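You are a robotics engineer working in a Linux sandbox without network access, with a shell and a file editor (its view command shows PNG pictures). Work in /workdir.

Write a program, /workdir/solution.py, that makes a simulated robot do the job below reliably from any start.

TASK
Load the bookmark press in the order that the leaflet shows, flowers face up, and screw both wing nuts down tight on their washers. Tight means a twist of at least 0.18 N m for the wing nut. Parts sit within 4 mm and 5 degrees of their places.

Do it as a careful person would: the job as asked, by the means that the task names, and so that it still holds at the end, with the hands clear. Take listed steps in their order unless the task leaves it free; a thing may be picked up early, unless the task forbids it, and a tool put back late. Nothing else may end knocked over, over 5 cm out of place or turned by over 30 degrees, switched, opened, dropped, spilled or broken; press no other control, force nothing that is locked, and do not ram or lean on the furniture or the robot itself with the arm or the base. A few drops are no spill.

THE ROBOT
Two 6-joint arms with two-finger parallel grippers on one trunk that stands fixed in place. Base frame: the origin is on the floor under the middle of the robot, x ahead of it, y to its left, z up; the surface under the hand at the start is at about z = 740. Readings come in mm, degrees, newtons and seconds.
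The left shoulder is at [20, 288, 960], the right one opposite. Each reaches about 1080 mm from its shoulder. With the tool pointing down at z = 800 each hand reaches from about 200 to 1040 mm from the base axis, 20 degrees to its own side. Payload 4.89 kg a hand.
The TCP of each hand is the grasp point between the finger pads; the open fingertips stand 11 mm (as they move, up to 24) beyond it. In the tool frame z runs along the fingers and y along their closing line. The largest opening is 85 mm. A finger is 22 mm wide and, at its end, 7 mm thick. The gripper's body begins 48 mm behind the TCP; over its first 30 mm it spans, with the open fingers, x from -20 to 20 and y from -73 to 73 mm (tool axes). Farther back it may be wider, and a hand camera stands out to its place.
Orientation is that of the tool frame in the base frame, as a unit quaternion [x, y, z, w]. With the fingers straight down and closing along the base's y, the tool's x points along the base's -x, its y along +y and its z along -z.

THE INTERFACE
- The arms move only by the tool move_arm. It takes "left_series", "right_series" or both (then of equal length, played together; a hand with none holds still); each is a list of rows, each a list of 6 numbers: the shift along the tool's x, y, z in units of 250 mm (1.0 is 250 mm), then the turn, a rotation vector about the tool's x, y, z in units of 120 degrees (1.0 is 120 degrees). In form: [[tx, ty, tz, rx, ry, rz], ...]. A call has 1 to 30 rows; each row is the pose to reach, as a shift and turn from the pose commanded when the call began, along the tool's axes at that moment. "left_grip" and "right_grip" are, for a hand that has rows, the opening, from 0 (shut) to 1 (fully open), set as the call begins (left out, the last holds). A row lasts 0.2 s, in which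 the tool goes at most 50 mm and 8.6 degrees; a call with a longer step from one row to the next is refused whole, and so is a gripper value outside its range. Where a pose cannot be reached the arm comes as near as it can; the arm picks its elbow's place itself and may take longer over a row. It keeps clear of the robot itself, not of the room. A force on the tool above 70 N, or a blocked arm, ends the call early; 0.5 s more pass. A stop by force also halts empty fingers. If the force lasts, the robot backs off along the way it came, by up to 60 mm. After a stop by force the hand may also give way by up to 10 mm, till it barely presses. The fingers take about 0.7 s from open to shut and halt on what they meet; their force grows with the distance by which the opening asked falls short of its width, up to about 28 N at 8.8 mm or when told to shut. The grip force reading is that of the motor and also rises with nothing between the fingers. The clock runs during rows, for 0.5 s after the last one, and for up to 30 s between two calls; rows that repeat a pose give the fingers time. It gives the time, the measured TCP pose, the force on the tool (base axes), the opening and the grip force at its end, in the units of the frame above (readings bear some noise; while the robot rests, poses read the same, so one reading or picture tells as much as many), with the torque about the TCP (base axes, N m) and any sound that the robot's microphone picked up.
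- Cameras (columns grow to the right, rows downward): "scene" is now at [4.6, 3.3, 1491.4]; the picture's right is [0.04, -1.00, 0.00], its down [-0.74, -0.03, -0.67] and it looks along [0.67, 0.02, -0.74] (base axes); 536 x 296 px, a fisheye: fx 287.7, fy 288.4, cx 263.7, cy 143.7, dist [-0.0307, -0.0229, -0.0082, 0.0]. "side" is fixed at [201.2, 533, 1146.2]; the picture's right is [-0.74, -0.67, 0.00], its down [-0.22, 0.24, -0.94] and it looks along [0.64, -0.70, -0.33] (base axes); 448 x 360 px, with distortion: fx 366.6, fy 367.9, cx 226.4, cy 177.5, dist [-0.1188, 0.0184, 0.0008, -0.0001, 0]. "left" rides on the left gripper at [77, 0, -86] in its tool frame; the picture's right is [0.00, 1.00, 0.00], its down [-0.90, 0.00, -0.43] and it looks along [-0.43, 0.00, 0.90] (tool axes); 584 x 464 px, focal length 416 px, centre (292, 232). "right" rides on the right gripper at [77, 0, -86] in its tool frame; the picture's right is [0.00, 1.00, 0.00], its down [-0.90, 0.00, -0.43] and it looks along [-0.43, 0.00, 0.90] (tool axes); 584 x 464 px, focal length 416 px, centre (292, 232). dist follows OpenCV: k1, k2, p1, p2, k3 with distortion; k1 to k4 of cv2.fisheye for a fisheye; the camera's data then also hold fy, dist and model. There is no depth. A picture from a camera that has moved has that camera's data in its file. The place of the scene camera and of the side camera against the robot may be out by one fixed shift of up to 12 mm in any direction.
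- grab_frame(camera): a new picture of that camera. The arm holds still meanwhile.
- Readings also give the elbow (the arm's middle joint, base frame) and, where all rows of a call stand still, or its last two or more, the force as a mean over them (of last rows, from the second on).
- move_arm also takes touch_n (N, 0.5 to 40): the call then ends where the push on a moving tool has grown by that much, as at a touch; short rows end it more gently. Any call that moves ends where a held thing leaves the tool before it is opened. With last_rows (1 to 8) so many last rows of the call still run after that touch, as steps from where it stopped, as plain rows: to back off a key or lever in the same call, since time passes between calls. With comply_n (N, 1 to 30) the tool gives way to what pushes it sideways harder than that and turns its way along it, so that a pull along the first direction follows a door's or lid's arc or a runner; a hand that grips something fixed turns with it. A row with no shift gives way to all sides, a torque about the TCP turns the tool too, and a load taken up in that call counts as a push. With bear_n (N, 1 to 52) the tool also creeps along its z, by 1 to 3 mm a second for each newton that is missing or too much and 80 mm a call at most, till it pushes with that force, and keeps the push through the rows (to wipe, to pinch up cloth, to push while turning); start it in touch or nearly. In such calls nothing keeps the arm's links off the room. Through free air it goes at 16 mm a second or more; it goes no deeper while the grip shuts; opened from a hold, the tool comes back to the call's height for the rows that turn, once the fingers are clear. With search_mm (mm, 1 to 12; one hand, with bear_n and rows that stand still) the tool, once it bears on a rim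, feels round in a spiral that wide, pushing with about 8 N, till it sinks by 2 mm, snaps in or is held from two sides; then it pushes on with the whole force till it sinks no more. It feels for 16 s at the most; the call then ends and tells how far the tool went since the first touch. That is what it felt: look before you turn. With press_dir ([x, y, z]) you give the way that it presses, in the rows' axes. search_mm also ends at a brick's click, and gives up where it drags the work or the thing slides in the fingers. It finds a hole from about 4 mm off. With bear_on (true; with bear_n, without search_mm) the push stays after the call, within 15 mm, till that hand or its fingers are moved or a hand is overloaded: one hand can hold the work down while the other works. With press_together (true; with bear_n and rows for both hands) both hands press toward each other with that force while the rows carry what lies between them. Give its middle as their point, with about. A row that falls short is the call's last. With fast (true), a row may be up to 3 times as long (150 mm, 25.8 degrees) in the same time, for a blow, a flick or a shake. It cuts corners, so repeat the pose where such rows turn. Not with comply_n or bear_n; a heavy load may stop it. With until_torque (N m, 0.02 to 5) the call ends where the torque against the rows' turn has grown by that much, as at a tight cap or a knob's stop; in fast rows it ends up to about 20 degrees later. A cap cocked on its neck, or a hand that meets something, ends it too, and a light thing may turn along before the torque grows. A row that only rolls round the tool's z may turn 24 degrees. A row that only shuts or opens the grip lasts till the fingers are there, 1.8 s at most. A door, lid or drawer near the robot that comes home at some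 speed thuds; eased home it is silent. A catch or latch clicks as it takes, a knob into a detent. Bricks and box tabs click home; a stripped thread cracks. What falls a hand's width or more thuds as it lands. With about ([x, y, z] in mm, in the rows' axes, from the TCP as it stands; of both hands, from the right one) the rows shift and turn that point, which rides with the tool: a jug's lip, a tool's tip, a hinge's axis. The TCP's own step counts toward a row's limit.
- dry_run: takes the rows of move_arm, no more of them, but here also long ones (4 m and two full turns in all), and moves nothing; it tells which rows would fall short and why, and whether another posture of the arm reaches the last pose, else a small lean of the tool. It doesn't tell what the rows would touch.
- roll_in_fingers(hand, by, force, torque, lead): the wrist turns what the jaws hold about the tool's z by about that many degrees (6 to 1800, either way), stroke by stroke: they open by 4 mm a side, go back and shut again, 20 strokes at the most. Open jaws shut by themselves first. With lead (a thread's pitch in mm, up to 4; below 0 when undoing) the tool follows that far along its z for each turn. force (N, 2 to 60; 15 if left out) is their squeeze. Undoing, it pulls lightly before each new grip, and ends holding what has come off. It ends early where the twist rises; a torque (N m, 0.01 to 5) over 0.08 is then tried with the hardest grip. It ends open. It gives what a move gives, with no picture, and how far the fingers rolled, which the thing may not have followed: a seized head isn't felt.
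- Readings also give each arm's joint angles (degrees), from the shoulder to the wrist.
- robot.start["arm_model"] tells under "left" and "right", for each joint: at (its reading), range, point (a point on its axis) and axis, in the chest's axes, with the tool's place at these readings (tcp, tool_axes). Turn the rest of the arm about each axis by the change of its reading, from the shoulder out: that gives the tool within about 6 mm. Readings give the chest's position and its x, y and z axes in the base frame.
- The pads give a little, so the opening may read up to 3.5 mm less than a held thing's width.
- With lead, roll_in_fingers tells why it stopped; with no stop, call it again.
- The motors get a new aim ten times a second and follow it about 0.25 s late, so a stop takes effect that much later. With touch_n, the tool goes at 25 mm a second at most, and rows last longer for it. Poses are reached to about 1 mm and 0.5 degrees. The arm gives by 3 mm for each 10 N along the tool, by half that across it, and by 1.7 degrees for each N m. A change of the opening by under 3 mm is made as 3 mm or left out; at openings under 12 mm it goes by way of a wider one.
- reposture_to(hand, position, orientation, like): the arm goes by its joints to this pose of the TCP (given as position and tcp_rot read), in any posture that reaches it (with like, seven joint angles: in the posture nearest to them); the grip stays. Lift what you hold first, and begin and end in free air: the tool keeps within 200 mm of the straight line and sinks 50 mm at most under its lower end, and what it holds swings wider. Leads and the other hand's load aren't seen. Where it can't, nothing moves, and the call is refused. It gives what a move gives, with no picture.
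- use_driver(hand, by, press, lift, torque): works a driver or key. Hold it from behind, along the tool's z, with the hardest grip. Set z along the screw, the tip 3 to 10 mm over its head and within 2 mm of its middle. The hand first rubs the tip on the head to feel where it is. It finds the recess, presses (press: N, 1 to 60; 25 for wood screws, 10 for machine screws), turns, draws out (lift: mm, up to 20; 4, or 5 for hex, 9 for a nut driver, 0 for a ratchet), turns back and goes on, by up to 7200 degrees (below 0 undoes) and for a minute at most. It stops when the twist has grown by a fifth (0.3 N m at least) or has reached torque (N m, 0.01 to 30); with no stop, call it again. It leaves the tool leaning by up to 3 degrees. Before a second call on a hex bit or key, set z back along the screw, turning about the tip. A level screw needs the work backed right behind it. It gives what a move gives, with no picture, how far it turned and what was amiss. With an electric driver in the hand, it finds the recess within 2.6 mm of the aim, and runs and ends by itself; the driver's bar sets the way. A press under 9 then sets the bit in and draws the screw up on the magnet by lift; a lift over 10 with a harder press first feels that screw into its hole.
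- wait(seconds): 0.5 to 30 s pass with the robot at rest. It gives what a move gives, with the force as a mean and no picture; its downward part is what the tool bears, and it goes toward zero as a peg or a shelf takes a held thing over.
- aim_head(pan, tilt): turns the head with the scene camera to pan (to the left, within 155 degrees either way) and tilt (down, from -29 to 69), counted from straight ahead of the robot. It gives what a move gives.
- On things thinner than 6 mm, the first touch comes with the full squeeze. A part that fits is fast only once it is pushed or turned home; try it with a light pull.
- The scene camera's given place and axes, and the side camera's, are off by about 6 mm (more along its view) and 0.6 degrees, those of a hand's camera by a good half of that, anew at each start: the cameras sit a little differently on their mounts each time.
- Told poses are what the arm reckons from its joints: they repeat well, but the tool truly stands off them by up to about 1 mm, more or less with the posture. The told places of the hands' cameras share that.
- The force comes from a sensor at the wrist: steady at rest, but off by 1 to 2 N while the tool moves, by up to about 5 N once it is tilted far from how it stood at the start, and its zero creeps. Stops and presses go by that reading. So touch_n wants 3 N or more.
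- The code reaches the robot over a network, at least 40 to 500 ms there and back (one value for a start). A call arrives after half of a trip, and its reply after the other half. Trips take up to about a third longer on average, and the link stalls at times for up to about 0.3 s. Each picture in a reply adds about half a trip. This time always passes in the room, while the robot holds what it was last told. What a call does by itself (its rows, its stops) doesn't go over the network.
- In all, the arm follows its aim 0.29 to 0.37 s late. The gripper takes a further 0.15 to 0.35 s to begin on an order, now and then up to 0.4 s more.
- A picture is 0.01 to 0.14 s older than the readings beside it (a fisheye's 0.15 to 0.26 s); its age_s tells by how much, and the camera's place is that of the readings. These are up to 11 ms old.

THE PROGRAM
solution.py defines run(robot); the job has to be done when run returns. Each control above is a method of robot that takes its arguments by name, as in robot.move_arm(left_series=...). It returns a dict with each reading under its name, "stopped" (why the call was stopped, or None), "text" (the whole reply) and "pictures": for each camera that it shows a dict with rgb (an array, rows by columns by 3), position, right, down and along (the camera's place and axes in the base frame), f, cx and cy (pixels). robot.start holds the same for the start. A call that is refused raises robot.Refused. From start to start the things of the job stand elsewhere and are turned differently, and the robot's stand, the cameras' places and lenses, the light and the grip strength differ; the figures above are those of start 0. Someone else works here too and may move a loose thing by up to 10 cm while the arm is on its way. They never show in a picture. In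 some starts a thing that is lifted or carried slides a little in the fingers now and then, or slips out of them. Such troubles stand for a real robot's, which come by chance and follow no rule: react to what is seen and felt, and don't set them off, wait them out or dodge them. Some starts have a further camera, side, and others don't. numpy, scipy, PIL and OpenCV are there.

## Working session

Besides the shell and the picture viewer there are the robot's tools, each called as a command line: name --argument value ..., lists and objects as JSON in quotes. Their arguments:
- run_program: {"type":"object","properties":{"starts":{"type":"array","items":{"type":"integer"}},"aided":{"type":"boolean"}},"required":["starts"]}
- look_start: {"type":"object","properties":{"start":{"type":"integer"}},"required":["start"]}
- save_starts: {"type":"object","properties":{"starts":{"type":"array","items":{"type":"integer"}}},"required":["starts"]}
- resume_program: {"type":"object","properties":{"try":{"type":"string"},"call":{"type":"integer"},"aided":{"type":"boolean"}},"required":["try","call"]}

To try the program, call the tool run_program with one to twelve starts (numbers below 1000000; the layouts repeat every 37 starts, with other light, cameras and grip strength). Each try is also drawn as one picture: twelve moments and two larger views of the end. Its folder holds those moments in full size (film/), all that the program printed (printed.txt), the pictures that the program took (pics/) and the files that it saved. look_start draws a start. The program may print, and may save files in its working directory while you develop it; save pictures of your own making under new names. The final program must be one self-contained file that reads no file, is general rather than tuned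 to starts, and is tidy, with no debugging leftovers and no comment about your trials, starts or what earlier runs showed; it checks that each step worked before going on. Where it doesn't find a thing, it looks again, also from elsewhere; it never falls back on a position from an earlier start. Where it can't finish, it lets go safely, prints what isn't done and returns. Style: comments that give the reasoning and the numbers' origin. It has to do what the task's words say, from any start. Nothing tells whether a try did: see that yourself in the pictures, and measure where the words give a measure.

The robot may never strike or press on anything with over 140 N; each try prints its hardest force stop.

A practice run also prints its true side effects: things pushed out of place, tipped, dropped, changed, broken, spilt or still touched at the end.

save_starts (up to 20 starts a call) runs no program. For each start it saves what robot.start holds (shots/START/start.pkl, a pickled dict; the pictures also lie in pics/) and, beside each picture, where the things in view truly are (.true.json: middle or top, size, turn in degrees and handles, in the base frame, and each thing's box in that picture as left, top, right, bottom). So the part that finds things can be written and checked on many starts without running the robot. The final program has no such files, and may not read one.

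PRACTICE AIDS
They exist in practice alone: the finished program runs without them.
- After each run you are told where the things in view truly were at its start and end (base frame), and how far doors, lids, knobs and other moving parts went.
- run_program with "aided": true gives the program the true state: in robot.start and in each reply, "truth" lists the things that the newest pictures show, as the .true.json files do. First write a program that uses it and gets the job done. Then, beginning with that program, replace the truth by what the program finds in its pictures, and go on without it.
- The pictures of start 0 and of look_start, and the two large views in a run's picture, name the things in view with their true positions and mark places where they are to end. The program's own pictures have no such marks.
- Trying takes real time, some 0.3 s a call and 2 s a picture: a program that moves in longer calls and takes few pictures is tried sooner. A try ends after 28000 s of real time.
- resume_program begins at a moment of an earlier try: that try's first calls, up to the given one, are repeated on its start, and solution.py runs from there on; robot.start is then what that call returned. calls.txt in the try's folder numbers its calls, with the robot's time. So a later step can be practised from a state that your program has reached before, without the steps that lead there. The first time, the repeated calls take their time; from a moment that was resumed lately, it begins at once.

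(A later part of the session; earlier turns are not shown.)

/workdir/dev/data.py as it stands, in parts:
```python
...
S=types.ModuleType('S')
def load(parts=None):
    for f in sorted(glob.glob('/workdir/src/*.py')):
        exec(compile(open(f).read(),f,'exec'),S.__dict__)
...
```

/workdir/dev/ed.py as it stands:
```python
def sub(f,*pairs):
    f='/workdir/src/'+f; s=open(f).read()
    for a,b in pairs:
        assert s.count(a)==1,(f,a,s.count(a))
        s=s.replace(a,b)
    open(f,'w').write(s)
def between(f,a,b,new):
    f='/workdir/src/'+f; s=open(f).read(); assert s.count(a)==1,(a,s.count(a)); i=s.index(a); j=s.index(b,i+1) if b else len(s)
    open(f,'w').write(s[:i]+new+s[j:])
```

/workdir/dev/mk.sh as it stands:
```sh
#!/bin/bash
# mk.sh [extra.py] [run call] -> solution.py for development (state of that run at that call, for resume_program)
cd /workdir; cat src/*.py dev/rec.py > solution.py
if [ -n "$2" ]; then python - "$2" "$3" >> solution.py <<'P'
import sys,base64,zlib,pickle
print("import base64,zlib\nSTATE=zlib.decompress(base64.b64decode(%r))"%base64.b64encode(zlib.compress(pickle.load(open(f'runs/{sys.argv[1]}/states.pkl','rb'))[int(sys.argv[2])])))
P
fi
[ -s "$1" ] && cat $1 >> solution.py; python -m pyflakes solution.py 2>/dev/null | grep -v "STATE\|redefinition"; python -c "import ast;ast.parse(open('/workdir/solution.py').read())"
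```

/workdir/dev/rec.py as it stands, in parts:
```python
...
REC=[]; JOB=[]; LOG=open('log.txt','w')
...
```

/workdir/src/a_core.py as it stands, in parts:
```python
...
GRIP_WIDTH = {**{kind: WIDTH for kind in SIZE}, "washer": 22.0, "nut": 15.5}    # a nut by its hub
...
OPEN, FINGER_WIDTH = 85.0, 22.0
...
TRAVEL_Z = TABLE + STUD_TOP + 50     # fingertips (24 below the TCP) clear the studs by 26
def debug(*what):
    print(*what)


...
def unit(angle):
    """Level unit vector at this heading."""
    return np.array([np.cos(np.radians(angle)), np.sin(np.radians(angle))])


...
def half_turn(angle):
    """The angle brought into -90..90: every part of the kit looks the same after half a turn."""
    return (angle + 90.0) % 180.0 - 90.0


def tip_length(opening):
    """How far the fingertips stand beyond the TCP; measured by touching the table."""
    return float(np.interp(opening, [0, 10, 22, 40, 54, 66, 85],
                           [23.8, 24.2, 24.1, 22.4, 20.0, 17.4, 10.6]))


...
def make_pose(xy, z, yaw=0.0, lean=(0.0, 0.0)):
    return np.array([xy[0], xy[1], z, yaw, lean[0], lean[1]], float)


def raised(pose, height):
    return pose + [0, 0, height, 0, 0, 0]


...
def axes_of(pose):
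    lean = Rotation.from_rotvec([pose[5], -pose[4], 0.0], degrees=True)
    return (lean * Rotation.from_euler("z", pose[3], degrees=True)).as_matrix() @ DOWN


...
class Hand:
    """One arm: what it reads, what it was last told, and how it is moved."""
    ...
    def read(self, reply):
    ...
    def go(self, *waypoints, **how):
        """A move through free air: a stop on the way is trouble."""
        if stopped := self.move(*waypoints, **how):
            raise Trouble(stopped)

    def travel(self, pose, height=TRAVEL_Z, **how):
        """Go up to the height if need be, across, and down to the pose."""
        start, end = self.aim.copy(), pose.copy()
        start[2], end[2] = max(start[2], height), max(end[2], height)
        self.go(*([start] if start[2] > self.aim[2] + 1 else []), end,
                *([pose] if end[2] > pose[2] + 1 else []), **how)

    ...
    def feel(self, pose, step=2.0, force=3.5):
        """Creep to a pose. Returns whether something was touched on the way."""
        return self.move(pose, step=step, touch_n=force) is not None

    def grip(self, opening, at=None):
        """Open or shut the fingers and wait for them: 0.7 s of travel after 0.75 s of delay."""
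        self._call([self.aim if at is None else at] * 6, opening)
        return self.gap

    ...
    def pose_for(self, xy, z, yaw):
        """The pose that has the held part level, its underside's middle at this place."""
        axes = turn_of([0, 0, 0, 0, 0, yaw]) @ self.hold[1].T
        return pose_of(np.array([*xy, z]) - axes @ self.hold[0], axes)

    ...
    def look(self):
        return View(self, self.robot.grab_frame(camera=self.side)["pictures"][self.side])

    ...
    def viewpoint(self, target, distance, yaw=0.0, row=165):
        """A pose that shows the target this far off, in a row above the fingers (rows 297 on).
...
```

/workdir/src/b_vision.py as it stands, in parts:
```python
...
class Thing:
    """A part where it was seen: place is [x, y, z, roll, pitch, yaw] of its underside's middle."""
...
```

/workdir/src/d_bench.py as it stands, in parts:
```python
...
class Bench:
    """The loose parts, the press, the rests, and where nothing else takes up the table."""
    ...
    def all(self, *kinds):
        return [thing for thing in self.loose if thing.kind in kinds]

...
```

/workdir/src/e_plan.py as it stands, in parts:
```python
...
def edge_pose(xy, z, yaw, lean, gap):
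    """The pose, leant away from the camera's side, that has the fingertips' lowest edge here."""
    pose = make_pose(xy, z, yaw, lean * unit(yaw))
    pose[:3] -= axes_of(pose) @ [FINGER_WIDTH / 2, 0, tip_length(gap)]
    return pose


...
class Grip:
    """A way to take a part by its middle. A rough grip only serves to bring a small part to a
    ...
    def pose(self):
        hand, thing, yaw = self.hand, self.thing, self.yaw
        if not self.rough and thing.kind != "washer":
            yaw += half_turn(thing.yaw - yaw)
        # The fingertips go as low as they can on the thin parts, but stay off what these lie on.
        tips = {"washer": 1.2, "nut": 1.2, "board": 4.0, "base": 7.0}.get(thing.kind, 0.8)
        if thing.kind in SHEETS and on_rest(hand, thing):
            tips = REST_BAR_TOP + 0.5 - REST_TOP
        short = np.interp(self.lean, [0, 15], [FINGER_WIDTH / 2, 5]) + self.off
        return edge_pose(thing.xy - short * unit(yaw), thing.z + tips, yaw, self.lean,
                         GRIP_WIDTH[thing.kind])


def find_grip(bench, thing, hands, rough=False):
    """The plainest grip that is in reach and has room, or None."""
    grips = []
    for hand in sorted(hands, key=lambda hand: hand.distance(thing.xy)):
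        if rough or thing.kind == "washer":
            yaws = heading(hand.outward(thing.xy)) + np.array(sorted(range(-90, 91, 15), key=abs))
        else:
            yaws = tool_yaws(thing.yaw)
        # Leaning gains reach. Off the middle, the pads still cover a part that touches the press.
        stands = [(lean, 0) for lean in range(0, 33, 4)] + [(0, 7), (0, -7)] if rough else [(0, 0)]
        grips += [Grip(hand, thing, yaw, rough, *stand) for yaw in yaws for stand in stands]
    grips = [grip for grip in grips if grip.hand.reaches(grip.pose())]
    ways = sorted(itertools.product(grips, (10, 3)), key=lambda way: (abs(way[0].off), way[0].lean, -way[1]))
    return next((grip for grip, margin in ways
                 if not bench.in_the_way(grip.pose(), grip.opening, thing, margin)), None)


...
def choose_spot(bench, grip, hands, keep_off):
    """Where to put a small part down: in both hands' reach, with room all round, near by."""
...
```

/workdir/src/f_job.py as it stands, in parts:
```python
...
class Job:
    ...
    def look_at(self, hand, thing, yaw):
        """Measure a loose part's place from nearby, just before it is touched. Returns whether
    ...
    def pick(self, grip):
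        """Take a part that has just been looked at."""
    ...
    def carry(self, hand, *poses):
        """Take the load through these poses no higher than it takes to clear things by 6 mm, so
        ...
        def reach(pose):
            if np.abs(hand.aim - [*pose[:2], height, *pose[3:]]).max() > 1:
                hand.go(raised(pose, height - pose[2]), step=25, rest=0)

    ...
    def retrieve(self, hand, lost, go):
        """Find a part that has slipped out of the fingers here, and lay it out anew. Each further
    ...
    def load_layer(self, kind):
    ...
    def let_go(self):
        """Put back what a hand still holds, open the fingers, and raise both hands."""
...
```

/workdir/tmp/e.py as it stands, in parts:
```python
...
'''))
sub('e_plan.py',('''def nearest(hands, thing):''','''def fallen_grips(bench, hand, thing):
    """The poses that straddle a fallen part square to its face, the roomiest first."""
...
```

View /workdir/tmp/m.png

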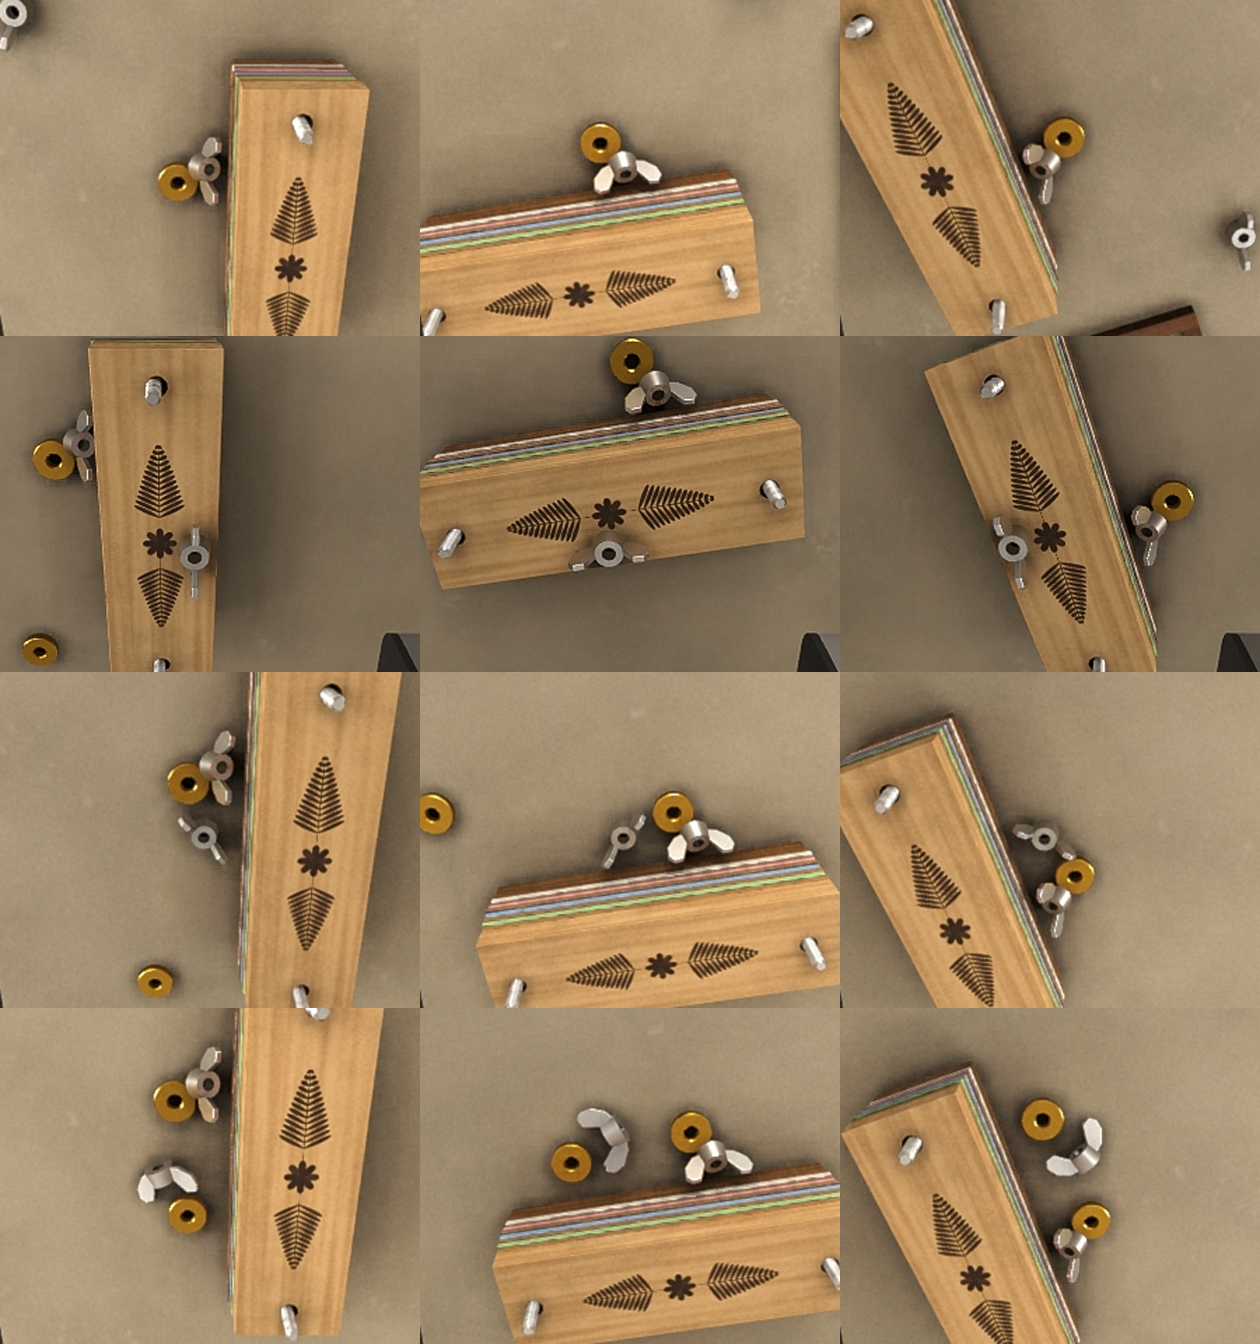

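```bash
cd /workdir/dev && python - <<'P'
from data import *
import types,itertools
st=pickle.load(open('/workdir/shots/1/start.pkl','rb')); r=types.SimpleNamespace(start=st)
H=[S.Hand(r,'left'),S.Hand(r,'right')]
b=S.Bench(); b.free[:]=True; b.press.place=np.array([786,-105,740,0,0,-90.]); b.press.layers=['base']+['card']*8+['board']
for kind,off,al,w in [('nut',-35.5,-30,0),('nut',35.5,20,0),('nut',-40,-33,6),('nut',-43,10,45),('nut',-46,10,90),('nut',43,70,45),('washer',-38.5,0,0),('washer',38.5,73,0),('nut',0,97,90),('nut',0,107,0),('washer',0,100,0)]:
    t=S.Thing(kind,[786+off,-105+al,740,0,0,-90+w]); b.loose=[t]
    g=S.find_grip(b,t,H) or S.find_grip(b,t,H,True)
    print(kind,off,al,w,g and (g.hand.side,round(g.yaw),g.rough,g.lean,g.off), g and S.choose_spot(b,g,H,()))
P
cd ..; dev/mk.sh
```

```text
nut -35.5 -30 0 None None
nut 35.5 20 0 None None
nut -40 -33 6 None None
nut -43 10 45 None None
nut -46 10 90 ('right', -4, True, 8, 0) [696. -95.]
nut 43 70 45 ('right', 12, True, 0, -7) [825.  43.]
washer -38.5 0 0 None None
washer 38.5 73 0 None None
nut 0 97 90 None None
nut 0 107 0 ('left', -90, True, 0, 0) [786.  46.]
washer 0 100 0 None None
```

```bash
cd /workdir && python - <<'P'
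import sys; sys.path.insert(0,'dev')
from ed import *
sub('e_plan.py',('''    """The pose, leant away from the camera's side, that has the fingertips' lowest edge here."""
    pose = make_pose(xy, z, yaw, lean * unit(yaw))
    pose[:3] -= axes_of(pose) @ [FINGER_WIDTH / 2, 0, tip_length(gap)]
''','''    """The pose that has the fingertips' lowest edge here, the fingers pointing away from the
    camera's side by this lean."""
    pose = make_pose(xy, z, yaw, lean * unit(yaw))
    pose[:3] -= axes_of(pose) @ [np.copysign(FINGER_WIDTH / 2, lean), 0, tip_length(gap)]
'''),
('''        short = np.interp(self.lean, [0, 15], [FINGER_WIDTH / 2, 5]) + self.off
        return edge_pose(thing.xy - short * unit(yaw), thing.z + tips, yaw, self.lean,
                         GRIP_WIDTH[thing.kind])
''','''        short = np.interp(abs(self.lean), [0, 15], [FINGER_WIDTH / 2, 5]) + self.off
        return edge_pose(thing.xy - np.copysign(short, self.lean) * unit(yaw), thing.z + tips, yaw,
                         self.lean, GRIP_WIDTH[thing.kind])
'''),
('''        # Leaning gains reach. Off the middle, the pads still cover a part that touches the press.
        stands = [(lean, 0) for lean in range(0, 33, 4)] + [(0, 7), (0, -7)] if rough else [(0, 0)]
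''',''),
('''    grips = []
    for hand in sorted''','''    grips, stands = [], [(0, 0)]
    if rough:
        # Leaning gains reach; leaning and standing off, the fingers get at what touches the press.
        stands += [(lean, 0) for lean in range(4, 33, 4)] + [(8, 8), (-8, 8)]
    for hand in sorted'''),
('key=lambda way: (abs(way[0].off), way[0].lean, -way[1]))','key=lambda way: (way[0].off, way[0].lean, -way[1]))'),
('itertools.product(grips, (10, 3))','itertools.product(grips, (10, 2))'))
P
cd dev; cat > t5.py <<'P'
from data import *
import types,itertools
st=pickle.load(open('/workdir/shots/1/start.pkl','rb')); r=types.SimpleNamespace(start=st)
H=[S.Hand(r,'left'),S.Hand(r,'right')]
b=S.Bench(); b.free[:]=True; b.press.place=np.array([786,-105,740,0,0,-90.]); b.press.layers=['base']+['card']*8+['board']
for kind,off,al,w in [('nut',-35.5,-30,0),('nut',35.5,20,0),('nut',-40,-33,6),('nut',-43,10,45),('nut',-46,10,90),('nut',43,70,45),('washer',-38.5,0,0),('washer',38.5,73,0),('nut',0,97,90),('nut',0,107,0),('washer',0,100,0)]:
    t=S.Thing(kind,[786+off,-105+al,740,0,0,-90+w]); b.loose=[t]
    g=S.find_grip(b,t,H) or S.find_grip(b,t,H,True)
    print(kind,off,al,w,g and (g.hand.side,round(g.yaw),g.rough,g.lean,g.off), g and S.choose_spot(b,g,H,()))
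P
python t5.py
```

```text
nut -35.5 -30 0 None None
nut 35.5 20 0 None None
nut -40 -33 6 ('right', 7, True, 8, 8) [ 696. -137.]
nut -43 10 45 ('right', 10, True, 8, 8) [696. -95.]
nut -46 10 90 ('right', 0, False, 0, 0) [696. -95.]
nut 43 70 45 ('right', 12, True, -8, 8) [825.  43.]
washer -38.5 0 0 ('right', -5, True, 8, 8) [ 696. -104.]
washer 38.5 73 0 ('right', 12, True, -8, 8) [825.  43.]
nut 0 97 90 ('right', 90, True, -8, 8) [786.  46.]
nut 0 107 0 ('left', -90, False, 0, 0) [786.  46.]
washer 0 100 0 ('right', 90, True, -8, 8) [786.  46.]
```

```bash
cd /workdir && sed -i 's/sorted(range(-90, 91, 15), key=abs)/sorted(range(-90, 91, 5), key=abs)/' src/e_plan.py && (cd dev; time python t5.py | head -3)
cat > tmp/t.py <<'P'
def _run(robot):
    job=Job(robot); press=job.press
    job.load_layer('board'); debug('board on')
    side=unit(half_turn(press.yaw+90))
    for kind,off,along,lean in (('nut',-37,50,8),('nut',37,20,-8),('washer',40,-20,-8)):
        t=min(job.bench.all(kind),key=lambda t:t.xy[1]); hand=job.hands[1]
        try:
            job.look_at(hand,t,0)
            g=Grip(hand,t,float(half_turn(t.yaw+90)) if kind=='nut' else 0.,True,lean,8)
            job.pick(g)
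            xy=press.xy+off*side+along*unit(half_turn(press.yaw))
            pose=hand.pose_for(xy,hand.table+1,hand.load().yaw-hand.aim[3])
            job.carry(hand,pose); hand.feel(pose,step=4); lost=hand.load(); hand.grip(hand.gap+8); hand.held=None
            hand.go(raised(hand.aim,TRAVEL_Z-hand.aim[2]),step=15)
            print(kind,'dropped',lost.place); job.retrieve(hand,lost,0)
            print('   ->',[(x['centre'],x.get('yaw')) for x in REC[-1]['truth'] if kind in x['name']],[x.place[[0,1,5]] for x in job.bench.all(kind)])
        except Trouble as e:
            print('trouble',e); job.let_go(); job.searches=[]
    hand.travel(hand.viewpoint(np.array([*press.xy,hand.table]),350),rest=2); hand.look()
P
dev/mk.sh tmp/t.py 021_start1 333
```

```text
nut -35.5 -30 0 ('left', 1, True, 8, 8) [ 696. -134.]
nut 35.5 20 0 ('right', -1, True, -8, 8) [696. -86.]
nut -40 -33 6 ('right', 7, True, 8, 8) [ 696. -137.]
real	0m10.890s
user	0m10.928s
sys	0m0.113s
```

resume_program --try "021_start1" --call 333 --aided true

```text
start 1: the program ran to its end; ended at 880 s after 143 calls; force stops 0; side effects: none; picture: runs/026_start1/film.png
truly, at the start (base frame, mm): press base middle [801.0, -132.0, 781.0], turned -83.0 degrees; white blotter middle [898.0, 107.0, 751.0], turned -88.0 degrees; cover card middle [983.0, 109.0, 751.0], turned -90.0 degrees; pink blotter middle [694.0, -345.0, 751.0], turned -110.0 degrees; cover card middle [775.0, -372.0, 751.0], turned -108.0 degrees; blue blotter middle [855.0, -400.0, 751.0], turned -108.0 degrees; cover card middle [935.0, -428.0, 751.0], turned -110.0 degrees; green blotter middle [728.0, 103.0, 751.0], turned -90.0 degrees; cover card middle [813.0, 105.0, 751.0], turned -88.0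 degrees; top board middle [946.0, -121.0, 747.0], turned -92.0 degrees; thick washer middle [710.0, -214.0, 743.0], turned -152.0 degrees; thick washer middle [732.0, -85.0, 743.0], turned -167.0 degrees; wing nut middle [653.0, 6.0, 749.0], turned 75.0 degrees; wing nut middle [653.0, -50.0, 749.0], turned -109.0 degrees; batten rest middle [819.0, -388.0, 744.0], turned -109.0 degrees; viola seed tin middle [758.0, -600.0, 748.0], turned -82.0 degrees
truly, at the end (base frame, mm): press base middle [786.0, -105.0, 781.0], turned -90.0 degrees; white blotter middle [786.0, -105.0, 758.0], turned -90.0 degrees; cover card middle [786.0, -106.0, 785.0], turned -90.0 degrees; pink blotter middle [786.0, -106.0, 766.0], turned -90.0 degrees; cover card middle [786.0, -105.0, 762.0], turned -90.0 degrees; blue blotter middle [786.0, -106.0, 773.0], turned -90.0 degrees; cover card middle [786.0, -105.0, 777.0], turned -90.0 degrees; green blotter middle [786.0, -106.0, 781.0], turned -90.0 degrees; cover card middle [785.0, -106.0, 770.0], turned -90.0 degrees; top board middle [786.0, -105.0, 794.0], turned -90.0 degrees; thick washer middle [695.0, -56.0, 743.0], turned -151.0 degrees; thick washer middle [732.0, -85.0, 743.0], turned -167.0 degrees; wing nut middle [653.0, 6.0, 749.0], turned 75.0 degrees; wing nut middle [695.0, -126.0, 749.0], turned -90.0 degrees; batten rest middle [860.0, 106.0, 744.0], turned -89.0 degrees; batten rest middle [819.0, -388.0, 744.0], turned -109.0 degrees
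nut dropped [ 749.35 -154.71  740.58    0.12   -0.13   90.2 ]
   -> [([653.0, 6.0, 749.0], 75.0), ([749.0, -156.0, 749.0], -90.0)] [array([653.67,   6.31,  76.06]), array([ 695.77, -154.75,  -89.66])]
nut dropped [ 823.45 -124.68  741.07   -0.23    0.04   89.77]
   -> [([653.0, 6.0, 749.0], 75.0), ([824.0, -126.0, 749.0], -90.0)] [array([653.67,   6.31,  76.06]), array([ 695.59, -125.28,  -89.77])]
washer dropped [825.65 -85.01 740.88   0.01  -0.11  -0.23]
   -> [([826.0, -86.0, 743.0], -158.0), ([732.0, -85.0, 743.0], -167.0)] [array([731.97, -84.78,   0.  ]), array([696.18, -55.74,   8.85])]
end board {1: [], -1: []}
```

```bash
cd /workdir && dev/mk.sh && cp -r src tmp/src_027
```

```text
(no output)
```

run_program --starts '[118,146,129,113,133]' --aided false

```text
start 118: the program ran to its end; ended at 1331 s after 635 calls; force stops 0; side effects: none; picture: runs/027_start118/film.png
truly, at the start (base frame, mm): press base middle [864.0, -233.0, 781.0], turned -93.0 degrees; white blotter middle [853.0, 16.0, 751.0], turned -87.0 degrees; cover card middle [938.0, 19.0, 751.0], turned -89.0 degrees; pink blotter middle [669.0, -482.0, 751.0], turned -90.0 degrees; cover card middle [754.0, -481.0, 751.0], turned -88.0 degrees; blue blotter middle [839.0, -479.0, 751.0], turned -88.0 degrees; cover card middle [924.0, -478.0, 751.0], turned -90.0 degrees; green blotter middle [684.0, 9.0, 751.0], turned -89.0 degrees; cover card middle [769.0, 13.0, 751.0], turned -87.0 degrees; top board middle [954.0, -242.0, 747.0], turned -92.0 degrees; thick washer middle [684.0, -266.0, 743.0], turned 173.0 degrees; thick washer middle [764.0, -145.0, 743.0], turned -150.0 degrees; wing nut middle [666.0, -201.0, 749.0], turned 131.0 degrees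; wing nut middle [725.0, -345.0, 749.0], turned 41.0 degrees
truly, at the end (base frame, mm): press base middle [709.0, -194.0, 781.0], turned -91.0 degrees; white blotter middle [710.0, -194.0, 758.0], turned -90.0 degrees; cover card middle [709.0, -195.0, 786.0], turned -90.0 degrees; pink blotter middle [710.0, -195.0, 766.0], turned -90.0 degrees; cover card middle [710.0, -195.0, 762.0], turned -90.0 degrees; blue blotter middle [709.0, -195.0, 774.0], turned -90.0 degrees; cover card middle [709.0, -195.0, 778.0], turned -90.0 degrees; green blotter middle [709.0, -195.0, 782.0], turned -90.0 degrees; cover card middle [709.0, -195.0, 770.0], turned -90.0 degrees; top board middle [709.0, -195.0, 795.0], turned -90.0 degrees; thick washer middle [709.0, -268.0, 804.0], turned 172.0 degrees; thick washer middle [710.0, -121.0, 804.0], turned 132.0 degrees; wing nut middle [709.0, -267.0, 817.0], turned -7.0 degrees; wing nut middle [710.0, -121.0, 817.0], turned 146.0 degrees; batten rest middle [801.0, -480.0, 744.0], turned -89.0 degrees; viola seed tin middle [758.0, -700.0, 748.0], turned -82.0 degrees
The leaflet's order: base, white, card, pink, card, blue, card, green, card, board
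The job is done.
end board {1: ['washer', 'nut', 'tight'], -1: ['washer', 'nut', 'tight']}

start 146: the program ran to its end; ended at 1617 s after 774 calls; force stops 0; side effects: none; picture: runs/027_start146/film.png
truly, at the start (base frame, mm): press base middle [854.0, -199.0, 781.0], turned -100.0 degrees; white blotter middle [893.0, 55.0, 751.0], turned -89.0 degrees; cover card middle [978.0, 55.0, 751.0], turned -91.0 degrees; pink blotter middle [718.0, -440.0, 751.0], turned -88.0 degrees; cover card middle [803.0, -435.0, 751.0], turned -86.0 degrees; blue blotter middle [888.0, -431.0, 751.0], turned -86.0 degrees; cover card middle [973.0, -426.0, 751.0], turned -88.0 degrees; green blotter middle [723.0, 55.0, 751.0], turned -91.0 degrees; cover card middle [808.0, 55.0, 751.0], turned -89.0 degrees; top board middle [990.0, -185.0, 747.0], turned -94.0 degrees; thick washer middle [924.0, -245.0, 743.0], turned 86.0 degrees; thick washer middle [1004.0, -333.0, 743.0], turned 158.0 degrees; wing nut middle [759.0, -130.0, 749.0], turned -144.0 degrees; wing nut middle [750.0, -187.0, 749.0], turned -144.0 degrees; batten rest middle [855.0, 55.0, 744.0], turned -90.0 degrees
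truly, at the end (base frame, mm): press base middle [757.0, -145.0, 781.0], turned -90.0 degrees; white blotter middle [758.0, -145.0, 758.0], turned -90.0 degrees; cover card middle [757.0, -145.0, 786.0], turned -90.0 degrees; pink blotter middle [758.0, -145.0, 766.0], turned -91.0 degrees; cover card middle [758.0, -145.0, 762.0], turned -91.0 degrees; blue blotter middle [757.0, -145.0, 774.0], turned -90.0 degrees; cover card middle [757.0, -145.0, 778.0], turned -90.0 degrees; green blotter middle [758.0, -145.0, 782.0], turned -90.0 degrees; cover card middle [757.0, -145.0, 770.0], turned -90.0 degrees; top board middle [758.0, -145.0, 795.0], turned -90.0 degrees; thick washer middle [758.0, -218.0, 804.0], turned -8.0 degrees; thick washer middle [758.0, -73.0, 804.0], turned 96.0 degrees; wing nut middle [758.0, -72.0, 817.0], turned -34.0 degrees; wing nut middle [757.0, -218.0, 817.0], turned -7.0 degrees; viola seed tin middle [808.0, -650.0, 748.0], turned -82.0 degrees; batten rest middle [850.0, -433.0, 744.0], turned -87.0 degrees
The leaflet's order: base, white, card, pink, card, blue, card, green, card, board
While trying to put on layer 2 (card): stopped in row 3 (right hand): the held thing left the tool; the commanded pose is now the measured one
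While trying to put on a washer: stopped in row 4 (right hand): the held thing left the tool; the commanded pose is now the measured one
The job is done.
end board {1: ['washer', 'nut', 'tight'], -1: ['washer', 'nut', 'tight']}

start 129: the program ran to its end; ended at 1364 s after 650 calls; force stops 0; side effects: none; picture: runs/027_start129/film.png
truly, at the start (base frame, mm): press base middle [665.0, -60.0, 781.0], turned -88.0 degrees; white blotter middle [847.0, 147.0, 751.0], turned -89.0 degrees; cover card middle [932.0, 147.0, 751.0], turned -91.0 degrees; pink blotter middle [666.0, -268.0, 751.0], turned -95.0 degrees; cover card middle [751.0, -274.0, 751.0], turned -93.0 degrees; blue blotter middle [836.0, -280.0, 751.0], turned -93.0 degrees; cover card middle [921.0, -286.0, 751.0], turned -95.0 degrees; green blotter middle [677.0, 148.0, 751.0], turned -91.0 degrees; cover card middle [762.0, 148.0, 751.0], turned -89.0 degrees; top board middle [892.0, -79.0, 747.0], turned 80.0 degrees; thick washer middle [929.0, 48.0, 743.0], turned -147.0 degrees; thick washer middle [811.0, -139.0, 743.0], turned 161.0 degrees; wing nut middle [758.0, -71.0, 749.0], turned -85.0 degrees; wing nut middle [755.0, -135.0, 749.0], turned 166.0 degrees; batten rest middle [810.0, 148.0, 744.0], turned -90.0 degrees; batten rest middle [799.0, -277.0, 744.0], turned -94.0 degrees
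truly, at the end (base frame, mm): press base middle [664.0, -59.0, 781.0], turned -89.0 degrees; white blotter middle [665.0, -59.0, 758.0], turned -89.0 degrees; cover card middle [665.0, -60.0, 786.0], turned -89.0 degrees; pink blotter middle [665.0, -59.0, 766.0], turned -89.0 degrees; cover card middle [663.0, -59.0, 762.0], turned -89.0 degrees; blue blotter middle [665.0, -60.0, 774.0], turned -89.0 degrees; cover card middle [665.0, -60.0, 778.0], turned -89.0 degrees; green blotter middle [665.0, -60.0, 782.0], turned -89.0 degrees; cover card middle [665.0, -60.0, 770.0], turned -89.0 degrees; top board middle [665.0, -60.0, 794.0], turned 91.0 degrees; thick washer middle [664.0, 13.0, 804.0], turned -154.0 degrees; thick washer middle [666.0, -133.0, 804.0], turned 132.0 degrees; wing nut middle [665.0, -132.0, 817.0], turned 123.0 degrees; wing nut middle [663.0, 14.0, 817.0], turned -83.0 degrees; viola seed tin middle [758.0, -550.0, 748.0], turned -82.0 degrees; green mailer left inner wall middle [748.0, -669.0, 741.0], turned to 0.0 degrees (shut 90.0, open 0.0)
truly, parts that move: green mailer left inner wall turns from 90 (shut) to 0 (open) degrees: 0 at the start, 0 to 0 on the way, 0 at the end
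The leaflet's order: base, white, card, pink, card, blue, card, green, card, board
While trying to put on a wing nut: the nut has been moved
The job is done.
end board {1: ['washer', 'nut', 'tight'], -1: ['washer', 'nut', 'tight']}

start 113: the program ran to its end; ended at 1399 s after 630 calls; force stops 0; side effects: none; picture: runs/027_start113/film.png
truly, at the start (base frame, mm): press base middle [822.0, -124.0, 781.0], turned -86.0 degrees; white blotter middle [853.0, 92.0, 751.0], turned -93.0 degrees; cover card middle [937.0, 86.0, 751.0], turned -95.0 degrees; pink blotter middle [684.0, -393.0, 751.0], turned -93.0 degrees; cover card middle [769.0, -396.0, 751.0], turned -91.0 degrees; blue blotter middle [854.0, -399.0, 751.0], turned -91.0 degrees; cover card middle [939.0, -402.0, 751.0], turned -93.0 degrees; green blotter middle [683.0, 103.0, 751.0], turned -95.0 degrees; cover card middle [768.0, 97.0, 751.0], turned -93.0 degrees; top board middle [951.0, -151.0, 747.0], turned -81.0 degrees; thick washer middle [711.0, -245.0, 743.0], turned -86.0 degrees; thick washer middle [734.0, -60.0, 743.0], turned -5.0 degrees; wing nut middle [747.0, -116.0, 749.0], turned 113.0 degrees; wing nut middle [666.0, -158.0, 749.0], turned -94.0 degrees; batten rest middle [815.0, 94.0, 744.0], turned -94.0 degrees; batten rest middle [817.0, -398.0, 744.0], turned -92.0 degrees
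truly, at the end (base frame, mm): press base middle [781.0, -112.0, 781.0], turned -101.0 degrees; white blotter middle [781.0, -111.0, 758.0], turned -101.0 degrees; cover card middle [781.0, -111.0, 786.0], turned -100.0 degrees; pink blotter middle [781.0, -111.0, 766.0], turned -100.0 degrees; cover card middle [781.0, -110.0, 762.0], turned -100.0 degrees; blue blotter middle [781.0, -111.0, 774.0], turned -100.0 degrees; cover card middle [781.0, -111.0, 778.0], turned -100.0 degrees; green blotter middle [781.0, -111.0, 782.0], turned -100.0 degrees; cover card middle [781.0, -111.0, 770.0], turned -100.0 degrees; top board middle [781.0, -110.0, 795.0], turned -100.0 degrees; thick washer middle [768.0, -182.0, 804.0], turned -131.0 degrees; thick washer middle [794.0, -39.0, 804.0], turned -6.0 degrees; wing nut middle [767.0, -183.0, 817.0], turned 23.0 degrees; wing nut middle [795.0, -40.0, 817.0], turned -23.0 degrees; viola seed tin middle [758.0, -600.0, 748.0], turned -82.0 degrees; batten rest middle [817.0, -398.0, 744.0], turned -92.0 degrees
truly, parts that move: green mailer left inner wall turns from 90 (shut) to 0 (open) degrees: 0 at the start, 0 to 0 on the way, 0 at the end
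The leaflet's order: base, white, card, pink, card, blue, card, green, card, board
While trying to bring the press within both hands' reach: the nut has been moved
The job is done.
end board {1: ['washer', 'nut', 'tight'], -1: ['washer', 'nut', 'tight']}

start 133: the program ran to its end; ended at 1359 s after 629 calls; force stops 0; side effects: none; picture: runs/027_start133/film.png
truly, at the start (base frame, mm): press base middle [849.0, -142.0, 781.0], turned -81.0 degrees; white blotter middle [835.0, 67.0, 751.0], turned -89.0 degrees; cover card middle [920.0, 67.0, 751.0], turned -91.0 degrees; pink blotter middle [721.0, -420.0, 751.0], turned -89.0 degrees; cover card middle [806.0, -417.0, 751.0], turned -87.0 degrees; blue blotter middle [891.0, -413.0, 751.0], turned -87.0 degrees; cover card middle [975.0, -410.0, 751.0], turned -89.0 degrees; green blotter middle [665.0, 67.0, 751.0], turned -91.0 degrees; cover card middle [750.0, 67.0, 751.0], turned -89.0 degrees; top board middle [960.0, -128.0, 747.0], turned -101.0 degrees; thick washer middle [698.0, -140.0, 743.0], turned -102.0 degrees; thick washer middle [714.0, -69.0, 743.0], turned 58.0 degrees; wing nut middle [706.0, -290.0, 749.0], turned -152.0 degrees; wing nut middle [771.0, -201.0, 749.0], turned -72.0 degrees; batten rest middle [797.0, 67.0, 744.0], turned -90.0 degrees; viola seed tin middle [758.0, -600.0, 748.0], turned -82.0 degrees
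truly, at the end (base frame, mm): press base middle [757.0, -140.0, 781.0], turned -101.0 degrees; white blotter middle [758.0, -139.0, 758.0], turned -100.0 degrees; cover card middle [757.0, -140.0, 786.0], turned -100.0 degrees; pink blotter middle [757.0, -139.0, 766.0], turned -100.0 degrees; cover card middle [758.0, -139.0, 762.0], turned -100.0 degrees; blue blotter middle [757.0, -140.0, 774.0], turned -100.0 degrees; cover card middle [757.0, -140.0, 778.0], turned -100.0 degrees; green blotter middle [757.0, -140.0, 782.0], turned -100.0 degrees; cover card middle [757.0, -140.0, 770.0], turned -100.0 degrees; top board middle [757.0, -140.0, 794.0], turned -100.0 degrees; thick washer middle [744.0, -212.0, 804.0], turned -177.0 degrees; thick washer middle [771.0, -67.0, 804.0], turned 35.0 degrees; wing nut middle [771.0, -68.0, 817.0], turned -69.0 degrees; wing nut middle [744.0, -212.0, 817.0], turned 138.0 degrees; viola seed tin middle [758.0, -600.0, 748.0], turned -82.0 degrees; batten rest middle [797.0, 67.0, 744.0], turned -90.0 degrees
The leaflet's order: base, white, card, pink, card, blue, card, green, card, board
The job is done.
end board {1: ['washer', 'nut', 'tight'], -1: ['washer', 'nut', 'tight']}
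```

```bash
cd /workdir; for r in runs/027_*; do echo $r; grep -h ">> cal\|seated\|>> twist\|>> fallen" $r/log.txt | cut -c7-120 | tr '\n' ';'; echo; echo strokes $(grep -c ">> stroke" $r/log.txt) in: $(grep ">> in " $r/log.txt | awk '{printf "%s/%.1f ", substr($3,1,1),$4}') start: $(grep ">> start" $r/log.txt | awk '{printf "%s/%.1f ", substr($3,1,1),$4}'); python - $r <<'P'
import sys,re,numpy as np
L=open(sys.argv[1]+'/log.txt').read().split('\n'); out=[]
for a,b in zip(L,L[1:]):
    m=re.search(r'F=\[(.*?)\]',b)
    if m: out.append((np.linalg.norm([float(x) for x in m.group(1).split(',')]),a.split()[0],a.split()[1]))
print([(round(f,1),n,w) for f,n,w in sorted(out)[-4:]])
P
done
```

```text
runs/027_start113
cal left 740.3000000000001 [ 2.14 -0.92  0.78 -0.1  -0.02 -0.08] 0.29023227052717826;cal right 740.1 [-0.14 -2.6   2.38  0.12  0.05 -0.02] 0.129983401393384;twist 24.70965383158349 0.06;twist 22.844642139204574 0.17;twist 21.204116585656966 0.19;twist 20.03586894866477 0.18;twist 18.755158256773992 0.17;twist 16.551785654150397 0.14;twist -4.929326716362312 0.55;seated -2.0;twist -47.64579898505882 0.22;twist -48.66974859126562 0.30000000000000004;twist -49.43818769756691 0.43;seated 0.0;
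strokes 26 in: F/0.2 F/0.3 F/0.3 F/0.2 F/0.2 F/0.1 F/0.2 F/0.5 F/0.4 start: F/-7.5 F/-7.0 T/-0.8 T/-7.2 F/-7.5
[(np.float64(5.2), '#461', 'roll<turn_nut<tighten'), (np.float64(5.2), '#591', 'roll<turn_nut<tighten'), (np.float64(6.6), '#558', 'roll<fit'), (np.float64(7.1), '#449', 'roll<fit')]
runs/027_start118
cal left 740.5 [-0.62 -0.99  2.57 -0.05  0.2   0.08] 0.19639664334710855;cal right 740.2 [-0.25 -0.42 -3.57 -0.17 -0.23  0.01] 0.12356497576429154;twist -35.74684213047996 0.44999999999999996;seated -1.5;twist -62.26159829550884 0.36;seated -0.5;
strokes 26 in: F/0.2 F/0.1 F/0.2 F/0.1 F/0.0 F/0.2 F/0.2 F/0.4 F/0.1 start: F/-7.4 F/-7.5 T/-7.4 T/-7.8
[(np.float64(3.9), '#578', 'roll<turn_nut<tighten'), (np.float64(4.3), '#481', 'roll<turn_nut<tighten'), (np.float64(5.8), '#565', 'roll<fit'), (np.float64(6.8), '#468', 'roll<fit')]
runs/027_start129
cal left 739.8000000000001 [0.49 1.22 7.61 0.27 0.14 0.05] 0.2534551765058968;cal right 740.0 [-2.6   2.21 -2.04 -0.08  0.15 -0.05] 0.18361138672146177;twist 94.4581427091163 0.44;seated -0.5;twist -112.01592057571149 0.47;seated -1.5;
strokes 27 in: F/0.3 F/0.3 F/0.2 F/0.1 F/0.5 F/0.2 F/0.2 F/0.3 F/0.8 start: F/-8.2 F/-7.8 T/-7.4 F/-7.5
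[(np.float64(4.9), '#593', 'roll<turn_nut<tighten'), (np.float64(5.2), '#476', 'roll<fit'), (np.float64(5.2), '#580', 'roll<fit'), (np.float64(5.8), '#489', 'roll<turn_nut<tighten')]
runs/027_start133
cal left 741.1 [-1.93 -0.13  4.01  0.21 -0.01 -0.22] 0.11198660813846015;cal right 740.0 [ 0.64 -0.69  2.16 -0.02 -0.06 -0.22] 0.13604481721847964;twist -42.81547988923824 0.06999999999999999;twist -44.66677687552671 0.06999999999999999;twist -46.66808255341955 0.08;twist -48.66974859126562 0.08;twist -50.41444242303056 0.12000000000000001;twist -52.31050750377064 0.08;twist -70.46271477817221 0.44;seated -1.0;twist -92.99994268859375 0.06999999999999999;twist -94.62008444160485 0.39;seated 0.0;
strokes 26 in: F/0.3 F/0.2 F/0.3 F/0.3 F/0.1 F/0.2 F/0.2 F/0.2 F/0.2 start: F/-7.7 F/-7.5 F/-7.6 T/-7.1
[(np.float64(4.4), '#571', 'roll<turn_nut<tighten'), (np.float64(5.5), '#468', 'roll<turn_nut<tighten'), (np.float64(6.4), '#456', 'roll<fit'), (np.float64(7.4), '#558', 'roll<fit')]
runs/027_start146
cal left 741.1 [-1.13 -1.75 -0.25 -0.07 -0.34  0.08] 0.15167809286624254;cal right 740.3000000000001 [-3.25 -4.39  3.25 -0.02  0.31  0.04] 0.16562602314486968;fallen [ 741.12 -337.17  753.73    1.79   -6.95  -87.73] [0.95];fallen 0.5340479734128278 [808.43 -42.56 740.3    0.     0.     0.  ];twist -35.746842130479955 0.37;seated -2.0;twist -61.08219694485738 0.32;twist -61.848918042845625 0.41;seated -0.5;
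strokes 26 in: F/0.1 F/0.2 F/0.1 F/0.1 F/0.2 F/0.3 F/0.2 F/0.2 F/0.1 start: F/-7.4 F/-7.8 F/-7.6 F/-7.5
[(np.float64(4.4), '#720', 'roll<turn_nut<tighten'), (np.float64(4.4), '#623', 'roll<turn_nut<tighten'), (np.float64(5.4), '#610', 'roll<fit'), (np.float64(5.9), '#703', 'roll<fit')]
```

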